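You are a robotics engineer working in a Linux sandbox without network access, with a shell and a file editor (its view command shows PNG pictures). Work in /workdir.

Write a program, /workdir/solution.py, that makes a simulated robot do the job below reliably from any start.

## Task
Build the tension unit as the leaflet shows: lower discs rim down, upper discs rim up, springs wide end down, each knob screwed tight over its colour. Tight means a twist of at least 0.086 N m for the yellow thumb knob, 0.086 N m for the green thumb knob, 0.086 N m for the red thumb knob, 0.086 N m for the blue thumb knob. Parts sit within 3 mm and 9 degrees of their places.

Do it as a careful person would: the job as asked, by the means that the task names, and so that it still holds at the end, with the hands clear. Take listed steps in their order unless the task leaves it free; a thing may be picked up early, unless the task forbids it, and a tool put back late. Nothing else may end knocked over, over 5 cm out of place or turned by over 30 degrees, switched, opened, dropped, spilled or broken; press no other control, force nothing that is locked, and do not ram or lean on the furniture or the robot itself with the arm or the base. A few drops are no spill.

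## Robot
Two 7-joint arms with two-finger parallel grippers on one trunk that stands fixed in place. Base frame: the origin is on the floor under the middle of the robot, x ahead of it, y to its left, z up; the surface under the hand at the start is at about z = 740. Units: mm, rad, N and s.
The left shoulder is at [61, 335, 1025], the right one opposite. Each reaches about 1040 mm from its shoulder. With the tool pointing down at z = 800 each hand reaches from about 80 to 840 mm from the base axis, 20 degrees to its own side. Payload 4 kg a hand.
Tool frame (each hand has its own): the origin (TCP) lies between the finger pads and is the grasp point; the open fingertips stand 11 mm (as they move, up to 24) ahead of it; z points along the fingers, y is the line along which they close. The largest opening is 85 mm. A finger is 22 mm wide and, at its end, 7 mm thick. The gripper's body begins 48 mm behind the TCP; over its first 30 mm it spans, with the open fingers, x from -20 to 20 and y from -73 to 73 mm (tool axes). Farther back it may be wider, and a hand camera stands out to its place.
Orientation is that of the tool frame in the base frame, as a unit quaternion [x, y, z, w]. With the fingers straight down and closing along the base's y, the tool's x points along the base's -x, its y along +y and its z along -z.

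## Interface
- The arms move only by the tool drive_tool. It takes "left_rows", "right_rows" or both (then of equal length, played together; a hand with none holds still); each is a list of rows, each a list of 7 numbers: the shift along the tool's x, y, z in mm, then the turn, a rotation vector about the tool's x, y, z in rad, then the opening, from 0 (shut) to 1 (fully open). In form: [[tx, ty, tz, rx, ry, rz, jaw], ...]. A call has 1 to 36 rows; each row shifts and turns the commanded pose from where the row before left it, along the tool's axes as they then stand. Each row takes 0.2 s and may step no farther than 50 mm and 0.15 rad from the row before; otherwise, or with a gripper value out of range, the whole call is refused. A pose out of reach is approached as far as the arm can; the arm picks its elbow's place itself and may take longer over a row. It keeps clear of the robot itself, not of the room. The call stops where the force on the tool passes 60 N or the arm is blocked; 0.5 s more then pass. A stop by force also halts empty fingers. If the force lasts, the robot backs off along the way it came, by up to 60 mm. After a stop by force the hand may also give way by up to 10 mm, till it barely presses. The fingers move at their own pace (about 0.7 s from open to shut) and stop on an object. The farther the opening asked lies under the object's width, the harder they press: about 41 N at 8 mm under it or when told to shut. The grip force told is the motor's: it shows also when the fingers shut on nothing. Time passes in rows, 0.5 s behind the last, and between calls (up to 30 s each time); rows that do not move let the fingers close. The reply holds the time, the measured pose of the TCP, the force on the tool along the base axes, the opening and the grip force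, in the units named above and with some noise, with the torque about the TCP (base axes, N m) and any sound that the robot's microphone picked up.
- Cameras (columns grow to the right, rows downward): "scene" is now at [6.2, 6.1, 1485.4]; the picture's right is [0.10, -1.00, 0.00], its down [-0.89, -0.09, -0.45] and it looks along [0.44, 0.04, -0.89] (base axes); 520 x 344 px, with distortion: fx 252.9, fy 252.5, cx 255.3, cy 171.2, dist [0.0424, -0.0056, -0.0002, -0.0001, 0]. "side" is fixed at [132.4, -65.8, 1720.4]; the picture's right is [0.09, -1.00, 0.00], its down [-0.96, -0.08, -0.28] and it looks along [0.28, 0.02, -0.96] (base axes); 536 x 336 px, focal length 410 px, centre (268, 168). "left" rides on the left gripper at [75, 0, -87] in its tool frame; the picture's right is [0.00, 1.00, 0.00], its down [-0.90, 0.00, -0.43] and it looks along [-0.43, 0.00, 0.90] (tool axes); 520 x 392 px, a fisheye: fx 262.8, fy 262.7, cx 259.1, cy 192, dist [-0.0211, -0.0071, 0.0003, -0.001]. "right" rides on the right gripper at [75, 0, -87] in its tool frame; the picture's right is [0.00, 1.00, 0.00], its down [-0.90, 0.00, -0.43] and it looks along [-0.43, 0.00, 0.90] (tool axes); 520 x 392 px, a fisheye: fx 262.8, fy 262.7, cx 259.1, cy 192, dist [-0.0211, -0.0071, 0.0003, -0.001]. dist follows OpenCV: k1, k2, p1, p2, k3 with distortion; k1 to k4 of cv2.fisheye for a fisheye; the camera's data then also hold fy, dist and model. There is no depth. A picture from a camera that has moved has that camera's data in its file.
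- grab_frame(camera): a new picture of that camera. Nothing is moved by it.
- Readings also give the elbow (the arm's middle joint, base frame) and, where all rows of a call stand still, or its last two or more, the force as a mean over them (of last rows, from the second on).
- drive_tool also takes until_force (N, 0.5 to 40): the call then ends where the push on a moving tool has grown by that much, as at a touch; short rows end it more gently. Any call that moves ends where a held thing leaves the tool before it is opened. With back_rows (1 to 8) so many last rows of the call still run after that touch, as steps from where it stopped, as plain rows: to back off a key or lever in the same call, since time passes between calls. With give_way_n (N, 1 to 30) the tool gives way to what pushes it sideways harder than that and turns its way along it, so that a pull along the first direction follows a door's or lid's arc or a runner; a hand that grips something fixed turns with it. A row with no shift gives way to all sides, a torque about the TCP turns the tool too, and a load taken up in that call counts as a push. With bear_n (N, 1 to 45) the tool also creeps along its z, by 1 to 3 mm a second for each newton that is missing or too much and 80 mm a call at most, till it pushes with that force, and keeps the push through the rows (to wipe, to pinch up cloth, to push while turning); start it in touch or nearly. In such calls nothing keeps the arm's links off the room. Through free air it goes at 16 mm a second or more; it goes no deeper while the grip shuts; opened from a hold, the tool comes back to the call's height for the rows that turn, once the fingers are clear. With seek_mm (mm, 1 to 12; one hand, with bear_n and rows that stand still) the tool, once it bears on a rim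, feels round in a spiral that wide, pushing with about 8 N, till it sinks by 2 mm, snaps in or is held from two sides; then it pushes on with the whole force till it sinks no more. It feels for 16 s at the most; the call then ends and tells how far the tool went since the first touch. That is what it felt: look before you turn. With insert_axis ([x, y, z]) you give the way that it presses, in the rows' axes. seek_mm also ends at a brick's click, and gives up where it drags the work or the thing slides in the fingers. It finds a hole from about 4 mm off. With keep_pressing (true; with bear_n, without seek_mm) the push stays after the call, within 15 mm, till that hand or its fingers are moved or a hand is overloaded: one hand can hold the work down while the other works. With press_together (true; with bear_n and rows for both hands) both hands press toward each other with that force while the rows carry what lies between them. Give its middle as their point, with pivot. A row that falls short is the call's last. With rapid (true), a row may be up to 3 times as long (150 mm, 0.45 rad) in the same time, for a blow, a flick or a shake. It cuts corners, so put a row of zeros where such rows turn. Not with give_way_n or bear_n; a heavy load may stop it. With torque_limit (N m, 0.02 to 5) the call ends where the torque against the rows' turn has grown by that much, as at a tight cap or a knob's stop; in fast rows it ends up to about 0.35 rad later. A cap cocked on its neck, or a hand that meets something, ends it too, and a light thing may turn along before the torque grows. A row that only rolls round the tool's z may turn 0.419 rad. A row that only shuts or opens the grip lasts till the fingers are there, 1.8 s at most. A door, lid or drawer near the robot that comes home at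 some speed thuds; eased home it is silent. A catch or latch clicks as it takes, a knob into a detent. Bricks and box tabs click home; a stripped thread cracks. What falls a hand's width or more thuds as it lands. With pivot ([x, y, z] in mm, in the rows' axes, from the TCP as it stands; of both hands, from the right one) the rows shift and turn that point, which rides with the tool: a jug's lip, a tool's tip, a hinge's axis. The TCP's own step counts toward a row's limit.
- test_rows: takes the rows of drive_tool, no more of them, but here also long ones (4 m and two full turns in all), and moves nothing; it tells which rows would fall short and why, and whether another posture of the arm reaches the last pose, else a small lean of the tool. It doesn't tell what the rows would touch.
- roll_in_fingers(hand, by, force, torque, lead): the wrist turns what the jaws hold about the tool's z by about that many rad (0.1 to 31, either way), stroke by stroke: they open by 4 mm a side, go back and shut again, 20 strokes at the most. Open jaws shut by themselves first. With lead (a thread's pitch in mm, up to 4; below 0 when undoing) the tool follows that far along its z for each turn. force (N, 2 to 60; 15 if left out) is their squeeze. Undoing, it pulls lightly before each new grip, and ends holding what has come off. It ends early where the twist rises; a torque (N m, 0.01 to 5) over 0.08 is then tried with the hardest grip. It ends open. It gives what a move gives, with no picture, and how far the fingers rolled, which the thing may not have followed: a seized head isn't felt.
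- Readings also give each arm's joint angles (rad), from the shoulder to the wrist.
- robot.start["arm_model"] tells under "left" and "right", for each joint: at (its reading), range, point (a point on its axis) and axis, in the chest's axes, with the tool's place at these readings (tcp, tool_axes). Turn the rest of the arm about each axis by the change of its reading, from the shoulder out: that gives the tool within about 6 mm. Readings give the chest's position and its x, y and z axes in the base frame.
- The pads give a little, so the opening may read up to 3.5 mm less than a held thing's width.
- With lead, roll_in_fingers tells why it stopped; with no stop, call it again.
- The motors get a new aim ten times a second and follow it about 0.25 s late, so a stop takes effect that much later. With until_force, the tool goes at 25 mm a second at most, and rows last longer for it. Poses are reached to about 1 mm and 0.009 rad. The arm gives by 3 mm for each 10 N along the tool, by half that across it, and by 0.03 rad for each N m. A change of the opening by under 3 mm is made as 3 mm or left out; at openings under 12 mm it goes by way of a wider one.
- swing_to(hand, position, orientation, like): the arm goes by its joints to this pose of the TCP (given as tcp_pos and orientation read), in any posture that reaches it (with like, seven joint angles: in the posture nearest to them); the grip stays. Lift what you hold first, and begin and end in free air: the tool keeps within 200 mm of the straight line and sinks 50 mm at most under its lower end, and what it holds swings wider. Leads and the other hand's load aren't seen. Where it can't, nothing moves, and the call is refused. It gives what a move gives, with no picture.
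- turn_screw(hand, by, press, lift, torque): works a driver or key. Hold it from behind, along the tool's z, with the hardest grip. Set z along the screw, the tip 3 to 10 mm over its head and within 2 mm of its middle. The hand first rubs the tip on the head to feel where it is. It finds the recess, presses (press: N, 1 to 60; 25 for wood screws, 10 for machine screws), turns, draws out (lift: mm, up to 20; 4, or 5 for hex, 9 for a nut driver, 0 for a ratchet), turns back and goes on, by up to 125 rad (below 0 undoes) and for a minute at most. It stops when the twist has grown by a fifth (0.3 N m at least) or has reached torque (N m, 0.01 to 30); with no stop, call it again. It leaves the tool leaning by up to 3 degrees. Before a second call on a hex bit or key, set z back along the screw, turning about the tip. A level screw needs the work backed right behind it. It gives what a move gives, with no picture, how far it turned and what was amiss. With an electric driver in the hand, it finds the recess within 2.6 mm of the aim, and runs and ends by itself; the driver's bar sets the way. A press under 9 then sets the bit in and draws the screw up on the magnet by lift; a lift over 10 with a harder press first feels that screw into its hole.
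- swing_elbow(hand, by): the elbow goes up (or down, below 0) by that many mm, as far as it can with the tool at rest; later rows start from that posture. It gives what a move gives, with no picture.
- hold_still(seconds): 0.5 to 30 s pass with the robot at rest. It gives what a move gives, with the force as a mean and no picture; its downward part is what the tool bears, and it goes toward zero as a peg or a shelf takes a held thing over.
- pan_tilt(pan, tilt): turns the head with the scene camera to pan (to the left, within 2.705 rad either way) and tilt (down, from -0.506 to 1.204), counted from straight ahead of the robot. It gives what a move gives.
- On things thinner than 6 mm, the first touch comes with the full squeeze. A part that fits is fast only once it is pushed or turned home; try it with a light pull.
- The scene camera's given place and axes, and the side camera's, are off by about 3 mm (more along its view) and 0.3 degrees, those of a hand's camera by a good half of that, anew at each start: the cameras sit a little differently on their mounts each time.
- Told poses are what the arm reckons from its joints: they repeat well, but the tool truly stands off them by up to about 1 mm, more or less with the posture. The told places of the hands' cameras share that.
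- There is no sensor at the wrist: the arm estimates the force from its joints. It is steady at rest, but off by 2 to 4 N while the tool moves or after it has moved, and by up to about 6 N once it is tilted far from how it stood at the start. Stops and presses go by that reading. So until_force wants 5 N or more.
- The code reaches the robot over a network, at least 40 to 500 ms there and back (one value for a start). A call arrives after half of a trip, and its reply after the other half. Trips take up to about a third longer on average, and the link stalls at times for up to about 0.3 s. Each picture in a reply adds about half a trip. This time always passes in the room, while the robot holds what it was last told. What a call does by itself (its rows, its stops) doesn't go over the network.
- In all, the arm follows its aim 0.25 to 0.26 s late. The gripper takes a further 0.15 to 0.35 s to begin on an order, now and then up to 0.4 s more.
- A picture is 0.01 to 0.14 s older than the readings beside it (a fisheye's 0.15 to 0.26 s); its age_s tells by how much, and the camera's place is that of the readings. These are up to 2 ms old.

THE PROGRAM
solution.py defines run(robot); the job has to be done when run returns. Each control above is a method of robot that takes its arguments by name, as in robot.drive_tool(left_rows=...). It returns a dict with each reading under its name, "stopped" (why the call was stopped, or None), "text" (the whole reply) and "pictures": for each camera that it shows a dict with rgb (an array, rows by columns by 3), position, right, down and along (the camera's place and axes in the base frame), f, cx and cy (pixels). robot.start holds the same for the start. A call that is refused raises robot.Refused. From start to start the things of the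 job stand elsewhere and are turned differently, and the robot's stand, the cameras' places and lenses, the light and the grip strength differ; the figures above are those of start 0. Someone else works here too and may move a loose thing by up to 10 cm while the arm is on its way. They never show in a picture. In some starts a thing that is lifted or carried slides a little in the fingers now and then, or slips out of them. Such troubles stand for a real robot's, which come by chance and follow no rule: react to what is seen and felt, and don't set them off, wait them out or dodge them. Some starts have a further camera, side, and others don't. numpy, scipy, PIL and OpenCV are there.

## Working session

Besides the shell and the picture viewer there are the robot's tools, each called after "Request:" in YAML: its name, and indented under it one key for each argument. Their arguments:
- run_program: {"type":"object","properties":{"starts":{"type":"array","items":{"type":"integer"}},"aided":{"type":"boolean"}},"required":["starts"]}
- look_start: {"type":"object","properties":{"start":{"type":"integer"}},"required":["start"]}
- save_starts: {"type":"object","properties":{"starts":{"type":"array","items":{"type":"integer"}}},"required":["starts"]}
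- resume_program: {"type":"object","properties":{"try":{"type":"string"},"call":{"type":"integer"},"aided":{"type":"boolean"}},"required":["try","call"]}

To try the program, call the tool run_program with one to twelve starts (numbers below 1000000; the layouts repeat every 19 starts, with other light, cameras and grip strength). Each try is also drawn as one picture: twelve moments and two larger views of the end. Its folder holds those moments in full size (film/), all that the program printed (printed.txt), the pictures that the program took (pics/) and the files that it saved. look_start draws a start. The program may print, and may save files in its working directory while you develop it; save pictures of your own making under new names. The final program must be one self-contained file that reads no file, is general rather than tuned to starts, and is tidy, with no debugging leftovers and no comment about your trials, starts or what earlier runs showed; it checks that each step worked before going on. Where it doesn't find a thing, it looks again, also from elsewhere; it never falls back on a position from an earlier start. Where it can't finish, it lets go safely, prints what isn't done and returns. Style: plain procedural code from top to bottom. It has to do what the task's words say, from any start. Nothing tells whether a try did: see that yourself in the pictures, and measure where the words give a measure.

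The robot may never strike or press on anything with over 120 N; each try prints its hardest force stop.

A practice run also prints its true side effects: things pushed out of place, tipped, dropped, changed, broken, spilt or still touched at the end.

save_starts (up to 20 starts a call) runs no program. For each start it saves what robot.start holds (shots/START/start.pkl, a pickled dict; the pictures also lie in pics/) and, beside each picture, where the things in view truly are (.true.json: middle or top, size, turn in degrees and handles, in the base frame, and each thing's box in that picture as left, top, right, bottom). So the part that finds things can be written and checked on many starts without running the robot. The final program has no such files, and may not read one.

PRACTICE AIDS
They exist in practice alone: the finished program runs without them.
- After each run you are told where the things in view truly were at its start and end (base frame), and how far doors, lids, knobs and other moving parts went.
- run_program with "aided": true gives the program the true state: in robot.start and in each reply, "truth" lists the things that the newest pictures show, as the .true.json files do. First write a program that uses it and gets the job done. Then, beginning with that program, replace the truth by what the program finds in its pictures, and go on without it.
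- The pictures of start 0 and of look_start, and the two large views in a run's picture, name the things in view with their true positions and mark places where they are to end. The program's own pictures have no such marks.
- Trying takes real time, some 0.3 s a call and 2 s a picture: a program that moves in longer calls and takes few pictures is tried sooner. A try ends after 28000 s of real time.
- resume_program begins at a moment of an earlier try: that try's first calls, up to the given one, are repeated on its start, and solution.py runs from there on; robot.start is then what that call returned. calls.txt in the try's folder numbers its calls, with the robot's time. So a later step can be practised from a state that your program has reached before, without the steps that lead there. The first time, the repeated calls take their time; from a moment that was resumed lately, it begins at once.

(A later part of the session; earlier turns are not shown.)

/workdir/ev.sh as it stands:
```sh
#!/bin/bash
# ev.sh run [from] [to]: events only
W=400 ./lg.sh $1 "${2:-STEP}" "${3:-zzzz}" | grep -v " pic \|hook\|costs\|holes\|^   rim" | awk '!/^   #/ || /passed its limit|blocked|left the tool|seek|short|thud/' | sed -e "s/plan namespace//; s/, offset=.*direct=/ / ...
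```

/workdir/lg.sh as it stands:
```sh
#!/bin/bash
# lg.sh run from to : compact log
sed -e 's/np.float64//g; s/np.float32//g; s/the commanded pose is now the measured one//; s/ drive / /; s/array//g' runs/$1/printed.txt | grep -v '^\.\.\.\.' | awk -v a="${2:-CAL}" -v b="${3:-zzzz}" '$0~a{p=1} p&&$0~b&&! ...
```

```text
truly, at the end (base frame, mm): eyelet bar middle [495.0, 41.0, 778.0], turned 90.0 degrees; tension disc middle [466.0, 118.0, 775.0], turned -7.0 degrees; tension disc middle [468.0, 118.0, 780.0], turned -5.0 degrees; tension disc middle [467.0, 66.0, 775.0], turned 104.0 degrees; tension disc middle [467.0, 66.0, 780.0], turned -4.0 degrees; tension disc middle [467.0, 14.0, 775.0], turned -10.0 degrees; tension disc middle [467.0, 14.0, 780.0], turned -10.0 degrees; tension disc middle [468.0, -38.0, 775.0], turned 103.0 degrees; tension disc middle [467.0, -38.0, 780.0], turned -6.0 degrees; tension spring middle [466.0, 14.0, 788.0], turned 101.0 degrees; yellow thumb knob middle [449.0, -189.0, 757.0], turned -130.0 degrees; green thumb knob middle [300.0, -67.0, 749.0], turned 98.0 degrees; red thumb knob middle [534.0, -54.0, 749.0], turned -70.0 degrees; blue thumb knob middle [389.0, -198.0, 757.0], turned -89.0 degrees; small brown carton back bottom flap middle [296.0, -645.0, 750.0], turned to 0.0 degrees (shut 90.0, open 0.0); small brown carton front bottom flap middle [296.0, -515.0, 742.0], turned to 0.0 degrees (shut 90.0, open 0.0)
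truly, parts that move: small brown carton back bottom flap turns from 90 (shut) to 0 (open) degrees: 0 at the start, 0 to 0 on the way, 0 at the end; small brown carton front bottom flap turns from 90 (shut) to 0 (open) degrees: 0 at the start, 0 to 0 on the way, 0 at the end
: spring at blue, knob at yellow, knob at green, knob at red, knob at blue (it did not work in many attempts)
   #532 t=1025.6 drive l n=10  [290.4, 590.0, 1010.6] yaw 1.446 z(-0.004 -0.001) op 27.2 g 0.1 F [1.6, -0.1, 1.3] Tz 0.04 q [-1.89  1.8   0.87  1.67  1.5 ] 
cpu 129.4
....................................................................................................
....................................................................................................
....................................................................................................
....................................................................................................
....................................................................................................
....................................................................................................
....................................................................................................
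....................................................................................................
....................................................................................................
....................................................................................................
....................................................................................................
....................................................................................................
....................................................................................................
....................................................................................................
....................................................................................................
....................................................................................................
....................................................................................................
....................................................................................................
....................................................................................................
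....................................................................................................
....................................................................................................
....................................................................................................

start 43: the program ran to its end; ended at 1300 s after 313 calls; force stops 0; side effects: none; picture: runs/036_start43/film.png
truly, at the start (base frame, mm): eyelet bar middle [296.0, 278.0, 750.0], turned -89.0 degrees; tension disc middle [349.0, 270.0, 758.0], turned 90.0 degrees; tension disc middle [349.0, 320.0, 761.0], turned 90.0 degrees; tension spring middle [344.0, -111.0, 757.0], turned -90.0 degrees; tension disc middle [401.0, 270.0, 758.0], turned 90.0 degrees; tension disc middle [401.0, 320.0, 761.0], turned 90.0 degrees; tension spring middle [396.0, -111.0, 757.0], turned -90.0 degrees; tension disc middle [453.0, 270.0, 758.0], turned 90.0 degrees; tension disc middle [453.0, 320.0, 761.0], turned 90.0 degrees; tension spring middle [448.0, -111.0, 757.0], turned -90.0 degrees; tension disc middle [505.0, 270.0, 758.0], turned 90.0 degrees; tension disc middle [505.0, 320.0, 761.0], turned 90.0 degrees; tension spring middle [500.0, -112.0, 757.0], turned -90.0 degrees; yellow thumb knob middle [447.0, -161.0, 757.0], turned -90.0 degrees; green thumb knob middle [277.0, -119.0, 749.0], turned -109.0 degrees; red thumb knob middle [613.0, -155.0, 749.0], turned 172.0 degrees
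truly, at the end (base frame, mm): eyelet bar middle [496.0, 90.0, 778.0], turned -90.0 degrees; tension disc middle [467.0, 13.0, 775.0], turned 93.0 degrees; tension disc middle [467.0, 168.0, 780.0], turned 2.0 degrees; tension spring middle [467.0, 168.0, 788.0], turned -52.0 degrees; tension disc middle [467.0, 168.0, 775.0], turned 86.0 degrees; tension disc middle [467.0, 116.0, 780.0], turned -7.0 degrees; tension spring middle [467.0, 117.0, 788.0], turned -64.0 degrees; tension disc middle [467.0, 117.0, 775.0], turned 84.0 degrees; tension disc middle [467.0, 64.0, 780.0], turned -4.0 degrees; tension spring middle [467.0, 64.0, 788.0], turned -76.0 degrees; tension disc middle [467.0, 65.0, 775.0], turned 87.0 degrees; tension disc middle [467.0, 12.0, 780.0], turned 30.0 degrees; tension spring middle [467.0, 13.0, 788.0], turned -107.0 degrees; yellow thumb knob middle [467.0, 168.0, 806.0], turned -172.0 degrees; green thumb knob middle [467.0, 116.0, 806.0], turned 136.0 degrees; red thumb knob middle [467.0, 64.0, 806.0], turned 71.0 degrees
s: 2', 'stopped: the twist at the wrist rose to the torque asked for']
   turns 5.299859604960115 2
ALL DONE
   #313 t=1299.6 drive r n=19  [291.8, -590.7, 1009.5] yaw -1.442 z(-0.005 0.004) op 33.1 g 0.1 F [-1.2, -1.9, 0.4] Tz 0.21 q [-1.94  1.8   0.9   1.74  1.45] 
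cpu 50.7
....................................................................................................
....................................................................................................
....................................................................................................
....................................................................................................
....................................................................................................
....................................................................................................
....................................................................................................
....................................................................................................
....................................................................................................
....................................................................................................
....................................................................................................
....................................................................................................
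....................................................................................................
....................................................................................................
....................................................................................................
....................................................................................................
....................................................................................................
....................................................................................................
....................................................................................................
....................................................................................................
....................................................................................................
....................................................................................................

start 44: the program ran to its end; ended at 1226 s after 299 calls; force stops 0; side effects: none; picture: runs/036_start44/film.png
truly, at the start (base frame, mm): eyelet bar middle [342.0, 168.0, 750.0], turned -107.0 degrees; tension disc middle [314.0, 388.0, 758.0], turned 105.0 degrees; tension disc middle [302.0, 436.0, 761.0], turned 105.0 degrees; tension spring middle [329.0, -5.0, 757.0], turned -89.0 degrees; tension disc middle [364.0, 401.0, 758.0], turned 105.0 degrees; tension disc middle [352.0, 450.0, 761.0], turned 105.0 degrees; tension spring middle [381.0, -4.0, 757.0], turned -89.0 degrees; tension disc middle [415.0, 414.0, 758.0], turned 105.0 degrees; tension disc middle [402.0, 463.0, 761.0], turned 105.0 degrees; tension spring middle [433.0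, -3.0, 757.0], turned -89.0 degrees; tension disc middle [465.0, 427.0, 758.0], turned 105.0 degrees; tension disc middle [453.0, 476.0, 761.0], turned 105.0 degrees; tension spring middle [485.0, -2.0, 757.0], turned -89.0 degrees; yellow thumb knob middle [416.0, 119.0, 749.0], turned -108.0 degrees; green thumb knob middle [274.0, 258.0, 749.0], turned -20.0 degrees; red thumb knob middle [676.0, 2.0, 749.0], turned -81.0 degrees
truly, at the end (base frame, mm): eyelet bar middle [496.0, 190.0, 778.0], turned -90.0 degrees; tension disc middle [466.0, 268.0, 775.0], turned -2.0 degrees; tension disc middle [467.0, 268.0, 780.0], turned 33.0 degrees; tension spring middle [467.0, 111.0, 788.0], turned -65.0 degrees; tension disc middle [467.0, 216.0, 775.0], turned 83.0 degrees; tension disc middle [467.0, 216.0, 780.0], turned -2.0 degrees; tension spring middle [467.0, 216.0, 788.0], turned -63.0 degrees; tension disc middle [467.0, 164.0, 775.0], turned -9.0 degrees; tension disc middle [467.0, 164.0, 780.0], turned -9.0 degrees; tension spring middle [466.0, 164.0, 788.0], turned -84.0 degrees; tension disc middle [466.0, 112.0, 775.0], turned 66.0 degrees; tension disc middle [466.0, 112.0, 780.0], turned -8.0 degrees; yellow thumb knob middle [467.0, 268.0, 806.0], turned 140.0 degrees; green thumb knob middle [467.0, 216.0, 806.0], turned -100.0 degrees; red thumb knob middle [467.0, 164.0, 806.0], turned 66.0 degrees; blue thumb knob middle [467.0, 112.0, 806.0], turned 58.0 degrees
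kes: 2', 'stopped: the twist at the wrist rose to the torque asked for']
   turns 5.513763848475622 2
ALL DONE
   #299 t=1226.2 drive l n=16  [287.9, 589.1, 1010.1] yaw 1.449 z(-0.003 0.000) op 32.8 g 0.0 F [-0.8, -4.8, 0.2] Tz 0.11 q [ 0.28  1.84 -0.04  1.17  2.59] 
cpu 49.4
....................................................................................................
....................................................................................................
....................................................................................................
....................................................................................................
....................................................................................................
....................................................................................................
....................................................................................................
....................................................................................................
....................................................................................................
....................................................................................................
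....................................................................................................
....................................................................................................
....................................................................................................
....................................................................................................
....................................................................................................
....................................................................................................
....................................................................................................
....................................................................................................
....................................................................................................
....................................................................................................
....................................................................................................
....................................................................................................

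start 45: the program ran to its end; ended at 1296 s after 283 calls; force stops 0; side effects: none; picture: runs/036_start45/film.png
truly, at the start (base frame, mm): eyelet bar middle [381.0, 238.0, 750.0], turned -83.0 degrees; tension disc middle [450.0, 265.0, 758.0], turned 77.0 degrees; tension disc middle [462.0, 313.0, 761.0], turned 77.0 degrees; tension spring middle [466.0, -130.0, 757.0], turned -94.0 degrees; tension disc middle [501.0, 253.0, 758.0], turned 77.0 degrees; tension disc middle [512.0, 301.0, 761.0], turned 77.0 degrees; tension spring middle [518.0, -134.0, 757.0], turned -94.0 degrees; tension disc middle [551.0, 241.0, 758.0], turned 77.0 degrees; tension disc middle [563.0, 289.0, 761.0], turned 77.0 degrees; tension spring middle [570.0, -138.0, 757.0], turned -94.0 degrees; tension disc middle [602.0, 229.0, 758.0], turned 77.0 degrees; tension disc middle [614.0, 277.0, 761.0], turned 77.0 degrees; tension spring middle [621.0, -141.0, 757.0], turned -94.0 degrees; yellow thumb knob middle [566.0, -187.0, 757.0], turned -94.0 degrees; green thumb knob middle [458.0, -56.0, 749.0], turned 164.0 degrees; red thumb knob middle [618.0, -223.0, 753.0], turned -94.0 degrees
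truly, at the end (base frame, mm): eyelet bar middle [596.0, 40.0, 778.0], turned -90.0 degrees; tension disc middle [567.0, -38.0, 775.0], turned 72.0 degrees; tension disc middle [567.0, -38.0, 780.0], turned -7.0 degrees; tension spring middle [566.0, 118.0, 788.0], turned -175.0 degrees; tension disc middle [567.0, 15.0, 775.0], turned 4.0 degrees; tension disc middle [567.0, 15.0, 780.0], turned -3.0 degrees; tension spring middle [567.0, 66.0, 788.0], turned 172.0 degrees; tension disc middle [567.0, 66.0, 775.0], turned 81.0 degrees; tension disc middle [567.0, 66.0, 780.0], turned 73.0 degrees; tension spring middle [566.0, 15.0, 788.0], turned 175.0 degrees; tension disc middle [567.0, 118.0, 775.0], turned 70.0 degrees; tension disc middle [566.0, 118.0, 780.0], turned -74.0 degrees; tension spring middle [566.0, -38.0, 788.0], turned -121.0 degrees; yellow thumb knob middle [567.0, 118.0, 806.0], turned -154.0 degrees; green thumb knob middle [567.0, 66.0, 806.0], turned 95.0 degrees; red thumb knob middle [567.0, 14.0, 806.0], turned -14.0 degrees
: 2', 'stopped: the twist at the wrist rose to the torque asked for']
   turns 5.227603260796395 2
ALL DONE
   #283 t=1295.6 drive r n=19  [291.4, -590.6, 1010.1] yaw -1.442 z(0.000 -0.003) op 33.2 g 0.0 F [-0.1, 0.2, -1.5] Tz -0.13 q [-1.73  1.8   0.75  1.5   1.68] 
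cpu 43.0
....................................................................................................
....................................................................................................
....................................................................................................
....................................................................................................
....................................................................................................
....................................................................................................
....................................................................................................
....................................................................................................
....................................................................................................
....................................................................................................
....................................................................................................
....................................................................................................
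....................................................................................................
....................................................................................................
....................................................................................................
....................................................................................................
....................................................................................................
....................................................................................................
....................................................................................................
....................................................................................................
....................................................................................................
....................................................................................................

start 46: the program ran to its end; ended at 1367 s after 305 calls; force stops 0; side effects: none; picture: runs/036_start46/film.png
truly, at the start (base frame, mm): eyelet bar middle [571.0, 65.0, 750.0], turned -78.0 degrees; tension disc middle [562.0, 327.0, 758.0], turned 69.0 degrees; tension disc middle [580.0, 374.0, 761.0], turned 69.0 degrees; tension spring middle [606.0, -99.0, 757.0], turned -93.0 degrees; tension disc middle [610.0, 309.0, 758.0], turned 69.0 degrees; tension disc middle [628.0, 355.0, 761.0], turned 69.0 degrees; tension spring middle [658.0, -102.0, 757.0], turned -93.0 degrees; tension disc middle [659.0, 290.0, 758.0], turned 69.0 degrees; tension disc middle [677.0, 337.0, 761.0], turned 69.0 degrees; tension spring middle [710.0,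 -105.0, 757.0], turned -93.0 degrees; tension disc middle [707.0, 272.0, 758.0], turned 69.0 degrees; tension disc middle [725.0, 318.0, 761.0], turned 69.0 degrees; tension spring middle [762.0, -107.0, 757.0], turned -93.0 degrees; yellow thumb knob middle [637.0, 63.0, 749.0], turned -19.0 degrees; green thumb knob middle [545.0, -137.0, 749.0], turned 127.0 degrees; red thumb knob middle [786.0, -48.0, 749.0], turned -131.0 degrees
truly, at the end (base frame, mm): eyelet bar middle [745.0, 90.0, 778.0], turned -90.0 degrees; tension disc middle [717.0, 13.0, 775.0], turned 60.0 degrees; tension disc middle [717.0, 13.0, 780.0], turned -6.0 degrees; tension spring middle [716.0, 169.0, 788.0], turned -76.0 degrees; tension disc middle [717.0, 65.0, 775.0], turned 58.0 degrees; tension disc middle [717.0, 65.0, 780.0], turned -8.0 degrees; tension spring middle [716.0, 117.0, 788.0], turned -78.0 degrees; tension disc middle [717.0, 117.0, 775.0], turned -9.0 degrees; tension disc middle [717.0, 117.0, 780.0], turned -5.0 degrees; tension spring middle [717.0, 64.0, 788.0], turned -82.0 degrees; tension disc middle [717.0, 168.0, 775.0], turned 76.0 degrees; tension disc middle [717.0, 169.0, 780.0], turned 38.0 degrees; tension spring middle [718.0, 12.0, 788.0], turned -120.0 degrees; yellow thumb knob middle [717.0, 168.0, 806.0], turned -113.0 degrees; green thumb knob middle [717.0, 116.0, 806.0], turned 81.0 degrees; red thumb knob middle [717.0, 64.0, 806.0], turned 149.0 degrees
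okes: 2', 'stopped: the twist at the wrist rose to the torque asked for']
   turns 5.344263834082754 2
ALL DONE
   #305 t=1367.2 drive l n=21  [291.7, 591.8, 1011.4] yaw 1.439 z(0.002 0.001) op 33.2 g 0.0 F [1.0, -0.3, -1.4] Tz -0.1 q [ 0.85  1.85 -0.13  1.19  2.72] 
cpu 42.3
....................................................................................................
....................................................................................................
....................................................................................................
....................................................................................................
....................................................................................................
....................................................................................................
....................................................................................................
....................................................................................................
....................................................................................................
....................................................................................................
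....................................................................................................
....................................................................................................
....................................................................................................
....................................................................................................
....................................................................................................
....................................................................................................
....................................................................................................
....................................................................................................
....................................................................................................
....................................................................................................
....................................................................................................
....................................................................................................

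start 47: the program ran to its end; ended at 1273 s after 322 calls; force stops 0; side effects: none; picture: runs/036_start47/film.png
truly, at the start (base frame, mm): eyelet bar middle [538.0, 216.0, 750.0], turned -92.0 degrees; tension disc middle [334.0, 415.0, 758.0], turned 80.0 degrees; tension disc middle [343.0, 465.0, 761.0], turned 80.0 degrees; tension spring middle [325.0, -8.0, 757.0], turned -91.0 degrees; tension disc middle [385.0, 406.0, 758.0], turned 80.0 degrees; tension disc middle [394.0, 456.0, 761.0], turned 80.0 degrees; tension spring middle [377.0, -9.0, 757.0], turned -91.0 degrees; tension disc middle [436.0, 397.0, 758.0], turned 80.0 degrees; tension disc middle [445.0, 446.0, 761.0], turned 80.0 degrees; tension spring middle [429.0, -9.0, 757.0], turned -91.0 degrees; tension disc middle [487.0, 388.0, 758.0], turned 80.0 degrees; tension disc middle [496.0, 437.0, 761.0], turned 80.0 degrees; tension spring middle [481.0, -10.0, 757.0], turned -91.0 degrees; yellow thumb knob middle [428.0, -59.0, 757.0], turned -91.0 degrees; green thumb knob middle [323.0, 90.0, 749.0], turned 53.0 degrees; red thumb knob middle [600.0, -68.0, 749.0], turned -6.0 degrees
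truly, at the end (base frame, mm): eyelet bar middle [496.0, 190.0, 778.0], turned -90.0 degrees; tension disc middle [467.0, 112.0, 775.0], turned -84.0 degrees; tension disc middle [467.0, 112.0, 780.0], turned 34.0 degrees; tension spring middle [467.0, 268.0, 788.0], turned 179.0 degrees; tension disc middle [467.0, 164.0, 775.0], turned -1.0 degrees; tension disc middle [467.0, 164.0, 780.0], turned -1.0 degrees; tension spring middle [467.0, 215.0, 788.0], turned -75.0 degrees; tension disc middle [467.0, 216.0, 775.0], turned 55.0 degrees; tension disc middle [468.0, 216.0, 780.0], turned -9.0 degrees; tension spring middle [466.0, 164.0, 788.0], turned -79.0 degrees; tension disc middle [467.0, 268.0, 775.0], turned 64.0 degrees; tension disc middle [467.0, 268.0, 780.0], turned -6.0 degrees; tension spring middle [466.0, 112.0, 788.0], turned -107.0 degrees; yellow thumb knob middle [467.0, 268.0, 806.0], turned -14.0 degrees; green thumb knob middle [467.0, 216.0, 806.0], turned -7.0 degrees; red thumb knob middle [467.0, 164.0, 806.0], turned -149.0 degrees
kes: 2', 'stopped: the twist at the wrist rose to the torque asked for']
   turns 5.480500465369417 2
ALL DONE
   #322 t=1273.0 drive l n=16  [290.7, 590.6, 1010.3] yaw 1.442 z(-0.005 -0.004) op 32.7 g 0.0 F [0.4, -0.8, 2.0] Tz 0.01 q [-0.04  1.82  0.01  1.18  2.54] 
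cpu 51.1
....................................................................................................
....................................................................................................
....................................................................................................
....................................................................................................
....................................................................................................
....................................................................................................
....................................................................................................
....................................................................................................
....................................................................................................
....................................................................................................
....................................................................................................
....................................................................................................
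....................................................................................................
....................................................................................................
....................................................................................................
....................................................................................................
....................................................................................................
....................................................................................................
....................................................................................................
....................................................................................................
....................................................................................................
....................................................................................................

start 48: the program ran to its end; ended at 1198 s after 276 calls; force stops 0; side effects: none; picture: runs/036_start48/film.png
truly, at the start (base frame, mm): eyelet bar middle [336.0, 352.0, 750.0], turned 78.0 degrees; tension disc middle [404.0, 357.0, 758.0], turned 94.0 degrees; tension disc middle [400.0, 406.0, 761.0], turned 94.0 degrees; tension spring middle [378.0, -36.0, 757.0], turned 110.0 degrees; tension disc middle [456.0, 360.0, 758.0], turned 94.0 degrees; tension disc middle [452.0, 410.0, 761.0], turned 94.0 degrees; tension spring middle [451.0, -40.0, 757.0], turned -90.0 degrees; tension disc middle [508.0, 364.0, 758.0], turned 94.0 degrees; tension disc middle [504.0, 414.0, 761.0], turned 94.0 degrees; tension spring middle [503.0, -40.0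, 757.0], turned -90.0 degrees; tension disc middle [559.0, 367.0, 758.0], turned 94.0 degrees; tension disc middle [556.0, 417.0, 761.0], turned 94.0 degrees; tension spring middle [555.0, -40.0, 757.0], turned -90.0 degrees; yellow thumb knob middle [439.0, 4.0, 749.0], turned -148.0 degrees; green thumb knob middle [344.0, -106.0, 749.0], turned 76.0 degrees; red thumb knob middle [595.0, -21.0, 749.0], turned -169.0 degrees
truly, at the end (base frame, mm): eyelet bar middle [546.0, 140.0, 778.0], turned 90.0 degrees; tension disc middle [517.0, 218.0, 775.0], turned -7.0 degrees; tension disc middle [517.0, 218.0, 780.0], turned 29.0 degrees; tension disc middle [517.0, 166.0, 775.0], turned 92.0 degrees; tension disc middle [516.0, 166.0, 780.0], turned -19.0 degrees; tension spring middle [517.0, 167.0, 788.0], turned 167.0 degrees; tension disc middle [517.0, 115.0, 775.0], turned -3.0 degrees; tension disc middle [517.0, 114.0, 780.0], turned -2.0 degrees; tension spring middle [517.0, 62.0, 788.0], turned -92.0 degrees; tension disc middle [517.0, 62.0, 775.0], turned 88.0 degrees; tension disc middle [517.0, 62.0, 780.0], turned 34.0 degrees; tension spring middle [517.0, 115.0, 788.0], turned -86.0 degrees; yellow thumb knob middle [517.0, 218.0, 806.0], turned -12.0 degrees; green thumb knob middle [517.0, 166.0, 806.0], turned 4.0 degrees; red thumb knob middle [517.0, 114.0, 806.0], turned 79.0 degrees; blue thumb knob middle [517.0, 62.0, 806.0], turned -136.0 degrees
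okes: 2', 'stopped: the twist at the wrist rose to the torque asked for']
   turns 5.341399045107099 2
ALL DONE
   #276 t=1197.8 drive l n=18  [287.7, 590.0, 1009.5] yaw 1.445 z(0.000 0.003) op 33.7 g 0.0 F [0.6, 0.1, -2.2] Tz -0.09 q [ 1.21  1.87 -0.23  1.2   2.84] 
cpu 42.0
....................................................................................................
....................................................................................................
....................................................................................................
....................................................................................................
....................................................................................................
....................................................................................................
....................................................................................................
....................................................................................................
....................................................................................................
....................................................................................................
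....................................................................................................
....................................................................................................
....................................................................................................
....................................................................................................
....................................................................................................
....................................................................................................
....................................................................................................
....................................................................................................
....................................................................................................
....................................................................................................
....................................................................................................
....................................................................................................

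start 49: the program ran to its end; ended at 1377 s after 285 calls; force stops 0; side effects: none; picture: runs/036_start49/film.png
truly, at the start (base frame, mm): eyelet bar middle [365.0, 123.0, 750.0], turned 116.0 degrees; tension disc middle [369.0, 294.0, 758.0], turned 116.0 degrees; tension disc middle [347.0, 339.0, 761.0], turned 116.0 degrees; tension spring middle [350.0, -31.0, 757.0], turned -91.0 degrees; tension disc middle [416.0, 317.0, 758.0], turned 116.0 degrees; tension disc middle [394.0, 362.0, 761.0], turned 116.0 degrees; tension spring middle [402.0, -33.0, 757.0], turned -91.0 degrees; tension disc middle [463.0, 340.0, 758.0], turned 116.0 degrees; tension disc middle [441.0, 385.0, 761.0], turned 116.0 degrees; tension spring middle [454.0, -34.0, 757.0], turned -91.0 degrees; tension disc middle [510.0, 362.0, 758.0], turned 116.0 degrees; tension disc middle [488.0, 407.0, 761.0], turned 116.0 degrees; tension spring middle [506.0, -35.0, 757.0], turned -91.0 degrees; yellow thumb knob middle [453.0, -114.0, 754.0], turned -75.0 degrees; green thumb knob middle [276.0, 27.0, 749.0], turned 177.0 degrees; red thumb knob middle [611.0, -98.0, 749.0], turned -131.0 degrees
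truly, at the end (base frame, mm): eyelet bar middle [496.0, 140.0, 778.0], turned 90.0 degrees; tension disc middle [467.0, 218.0, 775.0], turned 18.0 degrees; tension disc middle [467.0, 218.0, 780.0], turned 88.0 degrees; tension disc middle [467.0, 167.0, 775.0], turned 107.0 degrees; tension disc middle [467.0, 166.0, 780.0], turned -1.0 degrees; tension spring middle [468.0, 166.0, 788.0], turned -72.0 degrees; tension disc middle [467.0, 114.0, 775.0], turned -8.0 degrees; tension disc middle [467.0, 114.0, 780.0], turned -8.0 degrees; tension spring middle [467.0, 115.0, 788.0], turned -83.0 degrees; tension disc middle [467.0, 62.0, 775.0], turned 100.0 degrees; tension disc middle [467.0, 62.0, 780.0], turned -5.0 degrees; tension spring middle [467.0, 63.0, 788.0], turned -114.0 degrees; yellow thumb knob middle [467.0, 218.0, 806.0], turned 48.0 degrees; green thumb knob middle [467.0, 166.0, 806.0], turned 71.0 degrees; red thumb knob middle [467.0, 114.0, 806.0], turned 56.0 degrees; blue thumb knob middle [467.0, 62.0, 806.0], turned 56.0 degrees
s: 2', 'stopped: the twist at the wrist rose to the torque asked for']
   turns 5.477635676393763 2
ALL DONE
   #285 t=1377.1 drive l n=17  [289.4, 590.1, 1010.1] yaw 1.443 z(-0.000 -0.003) op 33.2 g 0.1 F [-1.8, -0.7, -1.1] Tz 0.11 q [ 0.38  1.84 -0.06  1.18  2.62] 
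cpu 44.0
....................................................................................................
....................................................................................................
....................................................................................................
....................................................................................................
....................................................................................................
....................................................................................................
....................................................................................................
....................................................................................................
....................................................................................................
....................................................................................................
....................................................................................................
....................................................................................................
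....................................................................................................
....................................................................................................
....................................................................................................
....................................................................................................
....................................................................................................
....................................................................................................
....................................................................................................
....................................................................................................
....................................................................................................
....................................................................................................

start 50: the program ran to its end; ended at 1316 s after 294 calls; force stops 0; side effects: none; picture: runs/036_start50/film.png
truly, at the start (base frame, mm): eyelet bar middle [339.0, 320.0, 750.0], turned 91.0 degrees; tension disc middle [404.0, 239.0, 758.0], turned 98.0 degrees; tension disc middle [398.0, 289.0, 761.0], turned 98.0 degrees; tension spring middle [395.0, -120.0, 757.0], turned -100.0 degrees; tension disc middle [456.0, 246.0, 758.0], turned 98.0 degrees; tension disc middle [449.0, 296.0, 761.0], turned 98.0 degrees; tension spring middle [446.0, -129.0, 757.0], turned -100.0 degrees; tension disc middle [507.0, 253.0, 758.0], turned 98.0 degrees; tension disc middle [501.0, 303.0, 761.0], turned 98.0 degrees; tension spring middle [497.0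, -137.0, 757.0], turned -100.0 degrees; tension disc middle [559.0, 260.0, 758.0], turned 98.0 degrees; tension disc middle [552.0, 310.0, 761.0], turned 98.0 degrees; tension spring middle [548.0, -146.0, 757.0], turned -100.0 degrees; yellow thumb knob middle [488.0, -175.0, 757.0], turned 28.0 degrees; green thumb knob middle [319.0, -121.0, 749.0], turned 127.0 degrees; red thumb knob middle [682.0, -213.0, 749.0], turned -153.0 degrees
truly, at the end (base frame, mm): eyelet bar middle [546.0, 40.0, 778.0], turned 90.0 degrees; tension disc middle [517.0, 118.0, 775.0], turned 105.0 degrees; tension disc middle [517.0, 118.0, 780.0], turned 89.0 degrees; tension spring middle [517.0, 117.0, 788.0], turned 162.0 degrees; tension disc middle [516.0, 66.0, 775.0], turned -1.0 degrees; tension disc middle [516.0, 66.0, 780.0], turned -1.0 degrees; tension disc middle [518.0, 14.0, 775.0], turned 112.0 degrees; tension disc middle [517.0, 14.0, 780.0], turned -4.0 degrees; tension spring middle [518.0, 14.0, 788.0], turned 155.0 degrees; tension disc middle [517.0, -38.0, 775.0], turned 81.0 degrees; tension disc middle [517.0, -38.0, 780.0], turned 93.0 degrees; tension spring middle [517.0, -38.0, 788.0], turned -80.0 degrees; yellow thumb knob middle [517.0, 118.0, 806.0], turned 14.0 degrees; green thumb knob middle [517.0, 66.0, 806.0], turned 138.0 degrees; red thumb knob middle [517.0, 14.0, 806.0], turned 144.0 degrees; blue thumb knob middle [517.0, -38.0, 806.0], turned 8.0 degrees
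s: 2', 'stopped: the twist at the wrist rose to the torque asked for']
   turns 5.222032837788179 2
ALL DONE
   #294 t=1315.8 drive r n=18  [291.7, -590.5, 1010.6] yaw -1.436 z(0.001 0.002) op 32.8 g 0.0 F [-1.7, -0.4, 2.2] Tz -0.03 q [-1.82  1.8   0.82  1.6   1.58] 
cpu 44.2
....................................................................................................
....................................................................................................
....................................................................................................
....................................................................................................
....................................................................................................
....................................................................................................
....................................................................................................
....................................................................................................
....................................................................................................
....................................................................................................
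....................................................................................................
....................................................................................................
....................................................................................................
....................................................................................................
....................................................................................................
....................................................................................................
....................................................................................................
....................................................................................................
....................................................................................................
....................................................................................................
....................................................................................................
....................................................................................................

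start 51: the program ran to its end; ended at 1316 s after 346 calls; force stops 0; side effects: none; picture: runs/036_start51/film.png
truly, at the start (base frame, mm): eyelet bar middle [411.0, 107.0, 750.0], turned 92.0 degrees; tension disc middle [404.0, 289.0, 758.0], turned 82.0 degrees; tension disc middle [411.0, 339.0, 761.0], turned 82.0 degrees; tension spring middle [426.0, -59.0, 757.0], turned -105.0 degrees; tension disc middle [455.0, 282.0, 758.0], turned 82.0 degrees; tension disc middle [462.0, 332.0, 761.0], turned 82.0 degrees; tension spring middle [476.0, -73.0, 757.0], turned -105.0 degrees; tension disc middle [507.0, 275.0, 758.0], turned 82.0 degrees; tension disc middle [514.0, 324.0, 761.0], turned 82.0 degrees; tension spring middle [527.0, -86.0, 757.0], turned -105.0 degrees; tension disc middle [558.0, 267.0, 758.0], turned 82.0 degrees; tension disc middle [565.0, 317.0, 761.0], turned 82.0 degrees; tension spring middle [577.0, -99.0, 757.0], turned -105.0 degrees; yellow thumb knob middle [514.0, -134.0, 757.0], turned -105.0 degrees; green thumb knob middle [357.0, -14.0, 749.0], turned -180.0 degrees; red thumb knob middle [592.0, 10.0, 749.0], turned 38.0 degrees
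truly, at the end (base frame, mm): eyelet bar middle [546.0, 91.0, 778.0], turned 90.0 degrees; tension disc middle [517.0, 64.0, 775.0], turned 72.0 degrees; tension disc middle [517.0, 65.0, 780.0], turned 29.0 degrees; tension spring middle [517.0, 169.0, 788.0], turned -148.0 degrees; tension disc middle [517.0, 116.0, 775.0], turned -13.0 degrees; tension disc middle [517.0, 116.0, 780.0], turned -9.0 degrees; tension spring middle [517.0, 117.0, 788.0], turned 176.0 degrees; tension disc middle [517.0, 12.0, 780.0], turned -113.0 degrees; tension disc middle [516.0, 168.0, 780.0], turned -4.0 degrees; tension spring middle [518.0, 65.0, 788.0], turned 153.0 degrees; tension disc middle [517.0, 168.0, 775.0], turned 71.0 degrees; tension disc middle [517.0, 13.0, 775.0], turned -123.0 degrees; tension spring middle [517.0, 13.0, 788.0], turned 144.0 degrees; yellow thumb knob middle [517.0, 168.0, 806.0], turned 44.0 degrees; green thumb knob middle [517.0, 116.0, 806.0], turned 109.0 degrees; red thumb knob middle [517.0, 64.0, 806.0], turned -65.0 degrees
trokes: 2', 'stopped: the twist at the wrist rose to the torque asked for']
   turns 5.341399045107099 2
ALL DONE
   #346 t=1315.8 drive l n=19  [291.2, 590.6, 1011.5] yaw 1.439 z(0.002 0.001) op 32.8 g 0.1 F [0.6, 0.1, 2.4] Tz -0.1 q [ 1.24  1.85 -0.25  1.21  2.86] 
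cpu 56.6
....................................................................................................
....................................................................................................
....................................................................................................
....................................................................................................
....................................................................................................
....................................................................................................
....................................................................................................
....................................................................................................
....................................................................................................
....................................................................................................
....................................................................................................
....................................................................................................
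....................................................................................................
....................................................................................................
....................................................................................................
....................................................................................................
....................................................................................................
....................................................................................................
....................................................................................................
....................................................................................................
....................................................................................................
....................................................................................................
```

```bash
cd /workdir; W=170 ./ev.sh 036_start40 "STEP spring at red" | head -90; python dev/cyc.py 036_start40 | tail -2 | cut -c1-1200
```

```text
STEP spring at red
 hands [(8.3, 'left'), (14.9, 'right')]
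 near (([-4., 0., 4.]), 0.95)
 near (([-4., 2., 4.]), 0.95)
 fit spring [346.79 77.31 745.55] [ 0.56 0.82 -0.12] misfit 0.01
 (cost=(105.33), pose=([350.19, 82.28, 766.03, 4.11, -0.08, -0.12]), pitch=(-1.53) False, jaw=27.0)
 set down ((-68.37), ([332.79, 21.6 , 761.72, 1.18, -0.46, -1.1 ]), ([325.67, 4.45, 740.16]))
 hands [(38.0, 'left'), (42.7, 'right')]
 near (([0., 6., 4.]), 0.95)
 near (([0., 8., 4.]), 0.94)
 fit spring [327.45 10.3 749.06] [0. 0. 1.] misfit 0.06
 (cost=(0.48), pose=([327.45, 10.3 , 766.06, -0.76, 0. , 0. ]), pitch=(0.0) True, jaw=27.0)
STEP spring at blue
 hands [(30.4, 'left'), (28.0, 'right')]
 near None
 hands [(22.2, 'left'), (11.8, 'right')]
 near None
 hands [(11.0, 'left'), (12.9, 'right')]
 near None
 hands [(9.5, 'left'), (18.8, 'right')]
 near None
 hands [(56.5, 'left'), (87.8, 'right')]
 near None
 hands [(15.6, 'left'), (15.7, 'right')]
 near None
 hands [(15.8, 'left'), (15.9, 'right')]
 near None
 hands [(15.8, 'left'), (15.9, 'right')]
 near None
 hands [(925.1, 'left')]
 near None
 hands [(17.0, 'left'), (12.4, 'right')]
 near None
 hands [(929.1, 'left')]
 near None
 hands [(17.0, 'left'), (12.4, 'right')]
 near None
 hands [(20.3, 'left'), (10.9, 'right')]
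 near (([92., 8., 0.]), 0.7)
 hands [(11.0, 'left'), (12.9, 'right')]
 near None
 hands [(8.7, 'left'), (18.2, 'right')]
 near None
 hands [(9.5, 'left'), (18.8, 'right')]
 near None
 hands [(19.2, 'left'), (16.3, 'right')]
 near None
 hands [(12.6, 'left'), (14.2, 'right')]
 near None
 hands [(9.5, 'left'), (20.3, 'right')]
 near None
 hands [(16.4, 'left'), (12.3, 'right')]
 near None
 hands [(924.6, 'left')]
 near (([-10., 36., 0.]), 0.87)
 hands [(961.8, 'left')]
 near None
 hands [(14.7, 'left'), (13.4, 'right')]
 near None
 hands [(929.1, 'left')]
 near None
 hands [(13.2, 'left'), (11.9, 'right')]
 near None
 hands [(27.2, 'left'), (17.4, 'right')]
 near (([-50., 0., 0.]), 0.83)
 hands [(20.8, 'left'), (18.8, 'right')]
 near None
 hands [(11.0, 'left'), (12.9, 'right')]
 near None
 hands [(8.8, 'left'), (18.3, 'right')]
 near None
 hands [(29.0, 'left'), (29.1, 'right')]
 near None
 hands [(920.6, 'left')]
 near (([-120., -52., 0.]), 0.7)
 hands [(13.2, 'left'), (13.5, 'right')]
 near None
 hands [(13.2, 'left'), (13.5, 'right')]
 near (([ 140., -132., 0.]), 0.91)
 hands [(17.7, 'left'), (24.3, 'right')]
 near (([-130., -106., 0.]), 0.74)
 hands [(13.2, 'left'), (13.5, 'right')]
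 near None
 hands [(58.1, 'left'), (93.1, 'right')]
 near None
Not done: spring at blue, knob at yellow, knob at green, knob at red, knob at blue (it did not work in many attempts)
cpu 129.4

STEP spring at:  | L(346,77) c105 p-1.54 sd(332,21)1.19 -2 | U(327,10) c0 p0.00 +50
STEP spring at:  none none none none none none none none none none none none none none none none none none none none none none none none none none none none none none
```

```bash
cd /workdir; grep "^PART spring\|^FOREIGN" runs/036_start40/printed.txt; W=170 ./ev.sh 036_start40 "STEP spring at yellow" "STEP spring at red" | head -60
```

```text
PART spring [ 335.67 -149.55  752.16] 0.86 0.86
PART spring [ 387.67 -149.55  752.16] 0.87 0.87
PART spring [ 439.67 -149.55  752.16] 0.89 0.89
PART spring [ 491.67 -149.55  752.16] 0.90 0.90
FOREIGN disc [423.67 392.45 759.16] 0.91
FOREIGN disc [423.67 450.45 759.16] 0.91
FOREIGN spring [ 711.67 -255.55  752.16] 0.84
FOREIGN spring [503.67 386.45 752.16] 0.89
FOREIGN spring [503.67 446.45 752.16] 0.94
FOREIGN spring [517.67 466.45 752.16] 0.80
FOREIGN spring [437.67 516.45 752.16] 0.92
STEP spring at yellow
 hands [(17.6, 'left'), (17.0, 'right')]
 near (([0., 0., 0.]), 0.95)
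 near (([2., 0., 0.]), 0.95)
 fit spring [ 334.97 -148.96 757.16] [0. 0. 1.] misfit 0.02
 (cost=(4.15), pose=([ 334.97, -148.96, 774.16, -1.61, 0. , 0. ]), pitch=(0.0) True, jaw=27.0)
 set down ((-96.55), ([373.67, 172.45, 766.16, 0.9 , 0. , 0. ]), ([373.67, 172.45, 740.16]))
 hands [(40.8, 'left'), (42.1, 'right')]
 near None
 hands [(12.1, 'left'), (11.9, 'right')]
 near (([2., 2., 0.]), 0.95)
 near (([0., 2., 0.]), 0.95)
 fit spring [ 386.85 -148.65 757.06] [0. 0. 1.] misfit 0.02
 (cost=(3.76), pose=([ 386.85, -148.65, 774.06, -1.43, 0. , 0. ]), pitch=(0.0) True, jaw=27.0)
 set down ((-98.93), ([373.67, -67.55, 766.16, 0.58, 0. , 0. ]), ([373.67, -67.55, 740.16]))
 hands [(43.9, 'left'), (38.1, 'right')]
 near (([0., 0., 4.]), 0.94)
 near (([ 0., -2., 4.]), 0.94)
 fit spring [374.83 -67.63 748.89] [0. 0. 1.] misfit 0.04
 (cost=(1.03), pose=([374.83, -67.63, 765.89, 0.58, 0. , 0. ]), pitch=(0.0) True, jaw=27.0)
 set down ((-103.74), ([373.67, 4.45, 766.16, 0.7 , 0. , 0. ]), ([373.67, 4.45, 740.16]))
 hands [(42.6, 'left'), (39.3, 'right')]
 near (([ 44., -28., 4.]), 0.91)
 hands [(33.1, 'left'), (26.3, 'right')]
 near (([-2., 0., 0.]), 0.92)
 near (([0., 0., 0.]), 0.92)
 fit spring [422.53 -22.59 750.78] [-0.35 -0.12 0.93] misfit 0.14
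 (cost=(82.11), pose=([419.34, -23.7 , 767.45, 0.33, 0.19, 0.07]), pitch=(-0.18) True, jaw=27.0)
MISSED
 hands [(14.4, 'left'), (9.6, 'right')]
 near (([0., 0., 0.]), 0.94)
 near (([-2., 0., 0.]), 0.94)
 fit spring [375.64 -49.36 747.81] [0. 0. 1.] misfit 0.06
 (cost=(1.03), pose=([375.64, -49.36, 764.81, 0.61, 0. , 0. ]), pitch=(0.0) True, jaw=27.0)
MISSED
 hands [(20.5, 'left'), (14.0, 'right')]
 near (([2., 2., 0.]), 0.95)
 near (([2., 2., 0.]), 0.95)
 fit spring [ 438.57 -146.99 756.14] [0. 0. 1.] misfit 0.02
 (cost=(1.03), pose=([ 438.57, -146.99, 773.14, 0.34, 0. , 0. ]), pitch=(0.0) True, jaw=27.0)
 set down ((-106.13), ([349.67, 4.45, 766.16, 0.74, 0. , 0. ]), ([349.67, 4.45, 740.16]))
 hands [(43.1, 'left'), (39.7, 'right')]
 near (([ 18., -56., 4.]), 0.85)
 hands [(39.5, 'left'), (32.1, 'right')]
 near (([2., 4., 0.]), 0.95)
 near (([0., 6., 0.]), 0.95)
 fit spring [ 489.79 -145.43 757.78] [0. 0. 1.] misfit 0.02
 (cost=(5.53), pose=([ 489.79, -145.43, 774.78, 0.16, 0. , 0. ]), pitch=(0.0) True, jaw=27.0)
 set down ((-75.91), ([373.67, 52.45, 766.16, 0.77, 0. , 0. ]), ([373.67, 52.45, 740.16]))
 hands [(42.5, 'left'), (40.0, 'right')]
 near (([ 44., -76., 4.]), 0.92)
 hands [(-8.6, 'left'), (-1.8, 'right')]
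 near (([-4. , 4. , 1.37]), 0.91)
 near (([0. , 2. , 1.37]), 0.93)
 fit spring [423.91 -20.72 750.54] [-0.21 0.19 0.96] misfit 0.14
 (cost=(160.92), pose=([418.99, -16.3 , 767.05, 2.41, 0.3 , -0.27]), pitch=(-0.11) True, jaw=27.0)
MISSED
 hands [(-49.5, 'left'), (-46.5, 'right')]
 near (([-8. , -0. , 4.34]), 0.82)
 near (([-6. , -0. , 4.34]), 0.87)
```

```bash
cd /workdir; ls runs/036_start40/film
```

```text
00_0s.png
01_54s.png
02_80s.png
03_124s.png
04_184s.png
05_256s.png
06_322s.png
07_450s.png
08_620s.png
09_817s.png
10_915s.png
11_1026s.png
```

```bash
cd /workdir; grep CAL runs/036_start40/printed.txt; W=260 ./lg.sh 036_start40 "STEP spring at yellow" "STEP spring at red" | grep -v " pic \|costs" | sed -n '8,50p'
```

```text
CAL right [466.38  39.61 767.57  -0.  ] -0.04456889062033058 [ 0.54  2.39 -2.34] [ 0.26 -0.22 -0.1 ]
CAL left [465.67  40.45 768.74   0.  ] 0.06565397190194053 [-0.02  0.55  0.19] [ 0.25 -0.18  0.16]
   fit spring [ 334.97 -148.96  757.16] [0. 0. 1.] misfit 0.023 moved [-2.71  0.58  5.  ]
   plan namespace(cost=(4.150759055606682), pose=([ 334.97, -148.96,  774.16,   -1.61,    0.  ,    0.  ]), pitch=(0.0), offset=([ 0.,  0., 17.]), up=([ 0.,  0., -1.]), direct=True, jaw=27.0)
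   #128 t=265.2 r n=15  [334.6, -149.1, 796.7] yaw -1.613 z(-0.003 0.000) op 27.2 g 0.0 F [-0.2, 0.5, -0.2] Tz 0.09 q [ 1.98  2.25  1.13  0.87 -0.16] 
   #129 t=266.8 r n=5 {'until_force': 12} [335.0, -148.5, 774.1] yaw -1.613 z(-0.003 0.000) op 27.2 g 0.1 F [-0.4, 0.4, 1.1] Tz 0.19 q [ 2.04  2.26  1.23  0.84 -0.23] 
   #130 t=267.9 r n=1  [335.0, -148.6, 774.2] yaw -1.613 z(-0.003 0.000) op 14.0 g 45.1 F [-0.4, 0.2, 1.1] Tz 0.13 q [ 2.04  2.26  1.23  0.83 -0.23] 
   #131 t=270.4 r n=28  [352.1, -57.3, 806.1] yaw -0.851 z(0.004 0.000) op 14.0 g 45.1 F [-0.4, -0.3, -0.2] Tz 0.19 q [1.63 2.02 1.29 1.37 0.39] 
   set down ((-96.55770919246147), ([373.67, 172.45, 766.16,   0.9 ,   0.  ,   0.  ]), ([373.67, 172.45, 740.16]))
   #132 t=273.1 r n=18  [353.6, -56.9, 806.2] yaw -0.845 z(0.004 0.000) op 14.0 g 45.1 F [-0.4, -0.4, 0.0] Tz 0.15 q [1.64 2.02 1.28 1.36 0.4 ] 
   #133 t=273.9 r n=36 {'until_force': 8} [354.4, -56.0, 806.0] yaw -0.845 z(0.002 -0.001) op 14.0 g 44.5 F [-0.2, -0.4, -0.1] Tz 0.16 q [1.65 2.01 1.28 1.36 0.41] 
   #134 t=276.7 r n=11 {'until_force': 8} [407.9, -48.1, 796.6] yaw -0.439 z(0.005 0.005) op 14.0 g 44.8 F [-1.3, -0.5, 0.9] Tz 0.02 q [1.64 1.87 1.33 1.42 0.95] 
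   #135 t=277.7 r n=36 {'until_force': 8} [407.9, -42.2, 795.5] yaw -0.399 z(0.005 0.005) op 14.0 g 44.7 F [-1.1, -1.6, 0.9] Tz 0.13 q [1.64 1.86 1.34 1.43 0.99] 
   #136 t=278.9 r n=10 {'until_force': 8} [415.6, -39.3, 795.2] yaw -0.358 z(0.001 0.014) op 14.0 g 44.5 F [-1.4, -0.8, 0.2] Tz 0.14 q [1.66 1.83 1.32 1.4  1.07] 
   #137 t=280.1 r n=1  [415.6, -39.3, 795.2] yaw -0.358 z(0.001 0.014) op 28.8 g 0.1 F [-1.5, -0.8, 0.4] Tz 0.15 q [1.66 1.83 1.32 1.4  1.06] 
   hands [(40.8, 'left'), (42.1, 'right')]
   #138 t=285.5 r n=19  [287.8, -589.4, 1010.3] yaw -1.442 z(0.006 -0.002) op 28.8 g 0.2 F [-0.3, -0.4, -0.1] Tz 0.03 q [1.13 1.87 0.89 1.75 1.44] 
   #139 t=289.2 l n=16  [439.0, 166.3, 854.3] yaw -0.094 z(0.002 0.002) op 27.6 g 0.0 F [0.1, 1.2, 0.1] Tz 0.05 q [-0.88  1.88  0.67  0.91  2.2 ] 
   near None
   hands [(12.1, 'left'), (11.9, 'right')]
   #141 t=294.1 l n=15  [291.3, 590.1, 1009.8] yaw 1.442 z(-0.001 0.002) op 27.6 g 0.1 F [0.7, 0.5, -0.2] Tz 0.06 q [-0.7   1.81  0.14  1.18  2.39] 
   #142 t=298.2 r n=18  [447.7, -124.5, 854.2] yaw 0.392 z(0.002 0.000) op 28.8 g 0.0 F [-0.6, 0.3, 0.3] Tz 0.04 q [1.53 1.85 1.22 1.51 2.  ] 
   near (([2., 2., 0.]), 0.95)
   #144 t=299.7 r n=3  [387.4, -149.9, 854.3] yaw 0.392 z(0.004 0.001) op 28.8 g 0.0 F [-0.9, 0.9, -0.7] Tz 0.15 q [1.49 2.06 1.19 1.46 1.85] 
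   near (([0., 2., 0.]), 0.95)
   fit spring [ 386.85 -148.65  757.06] [0. 0. 1.] misfit 0.022 moved [-0.83 -1.1   4.9 ]
   plan namespace(cost=(3.7607590556066817), pose=([ 386.85, -148.65,  774.06,   -1.43,    0.  ,    0.  ]), pitch=(0.0), offset=([ 0.,  0., 17.]), up=([ 0.,  0., -1.]), direct=True, jaw=27.0)
   #146 t=305.1 r n=18  [387.0, -148.6, 796.9] yaw -1.422 z(0.001 0.002) op 28.8 g 0.1 F [-0.8, 0.6, -0.3] Tz 0.25 q [1.9  2.11 1.17 1.03 0.13] 
   #147 t=306.7 r n=5 {'until_force': 12} [386.6, -148.4, 773.8] yaw -1.422 z(0.001 0.002) op 28.8 g 0.0 F [-0.3, 0.3, 0.0] Tz 0.15 q [1.95 2.12 1.24 1.   0.09] 
   #148 t=308.1 r n=1  [386.6, -148.4, 773.9] yaw -1.431 z(-0.002 0.001) op 14.0 g 44.6 F [0.1, 0.5, 0.3] Tz 0.15 q [1.95 2.12 1.24 0.99 0.08] 
   #149 t=311.0 r n=29  [387.9, -47.1, 806.2] yaw -0.660 z(0.003 0.003) op 14.0 g 44.8 F [0.0, -0.9, -0.8] Tz 0.13 q [1.66 1.91 1.28 1.37 0.7 ] 
   set down ((-98.93087070308212), ([373.67, -67.55, 766.16,   0.58,   0.  ,   0.  ]), ([373.67, -67.55, 740.16]))
   #150 t=313.8 r n=16  [382.0, -48.4, 806.9] yaw -0.662 z(0.003 0.003) op 14.0 g 44.5 F [0.7, -0.6, -1.0] Tz 0.05 q [1.66 1.93 1.28 1.37 0.68] 
   #151 t=316.6 r n=10 {'until_force': 8} [373.4, -65.8, 765.9] yaw 0.507 z(-0.001 0.002) op 14.0 g 44.6 F [-0.8, 0.0, 0.8] Tz 0.12 q [1.64 2.01 1.42 1.43 1.77] ['stopped in row 10 (right hand): the force on the tool changed by as much as was asked; the comman
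   #152 t=317.4 r n=1 {'until_force': 8} [374.7, -67.1, 765.7] yaw 0.590 z(-0.001 0.002) op 14.0 g 45.2 F [-1.3, 0.7, 4.7] Tz 0.1 q [1.63 2.01 1.42 1.43 1.85] 
   #153 t=319.2 r n=1  [374.7, -67.1, 765.8] yaw 0.590 z(-0.001 0.002) op 28.8 g 0.1 F [-0.9, 1.1, -0.2] Tz 0.07 q [1.63 2.01 1.42 1.43 1.85] 
   hands [(43.9, 'left'), (38.1, 'right')]
   #154 t=322.1 r n=6  [361.1, -47.5, 854.3] yaw 0.582 z(0.003 -0.003) op 28.8 g 0.1 F [-0.5, 0.1, 0.0] Tz -0.08 q [1.66 1.93 1.11 1.32 1.95] 
   near (([0., 0., 4.]), 0.94)
   #156 t=323.3 r n=2  [374.0, -67.7, 853.9] yaw 0.582 z(-0.002 0.008) op 28.8 g 0.1 F [-0.5, 0.7, -0.7] Tz -0.01 q [1.65 1.95 1.12 1.32 2.  ] 
   near (([ 0., -2.,  4.]), 0.94)
   fit spring [374.83 -67.63 748.89] [0. 0. 1.] misfit 0.040 moved [ 1.15  1.92 -3.27]
   plan namespace(cost=(1.0307590556066815), pose=([374.83, -67.63, 765.89,   0.58,   0.  ,   0.  ]), pitch=(0.0), offset=([ 0.,  0., 17.]), up=([ 0.,  0., -1.]), direct=True, jaw=27.0)
   #158 t=325.7 r n=4  [375.0, -67.5, 795.5] yaw 0.582 z(-0.004 0.005) op 28.8 g 0.0 F [-1.3, 1.2, 0.4] Tz 0.19 q [1.75 1.99 1.25 1.25 1.94] 
   #159 t=327.7 r n=7 {'until_force': 12} [374.5, -67.3, 765.8] yaw 0.582 z(0.001 -0.002) op 28.8 g 0.0 F [-1.1, 1.0, 1.1] Tz 0.09 q [1.81 2.01 1.32 1.22 1.9 ] 
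```

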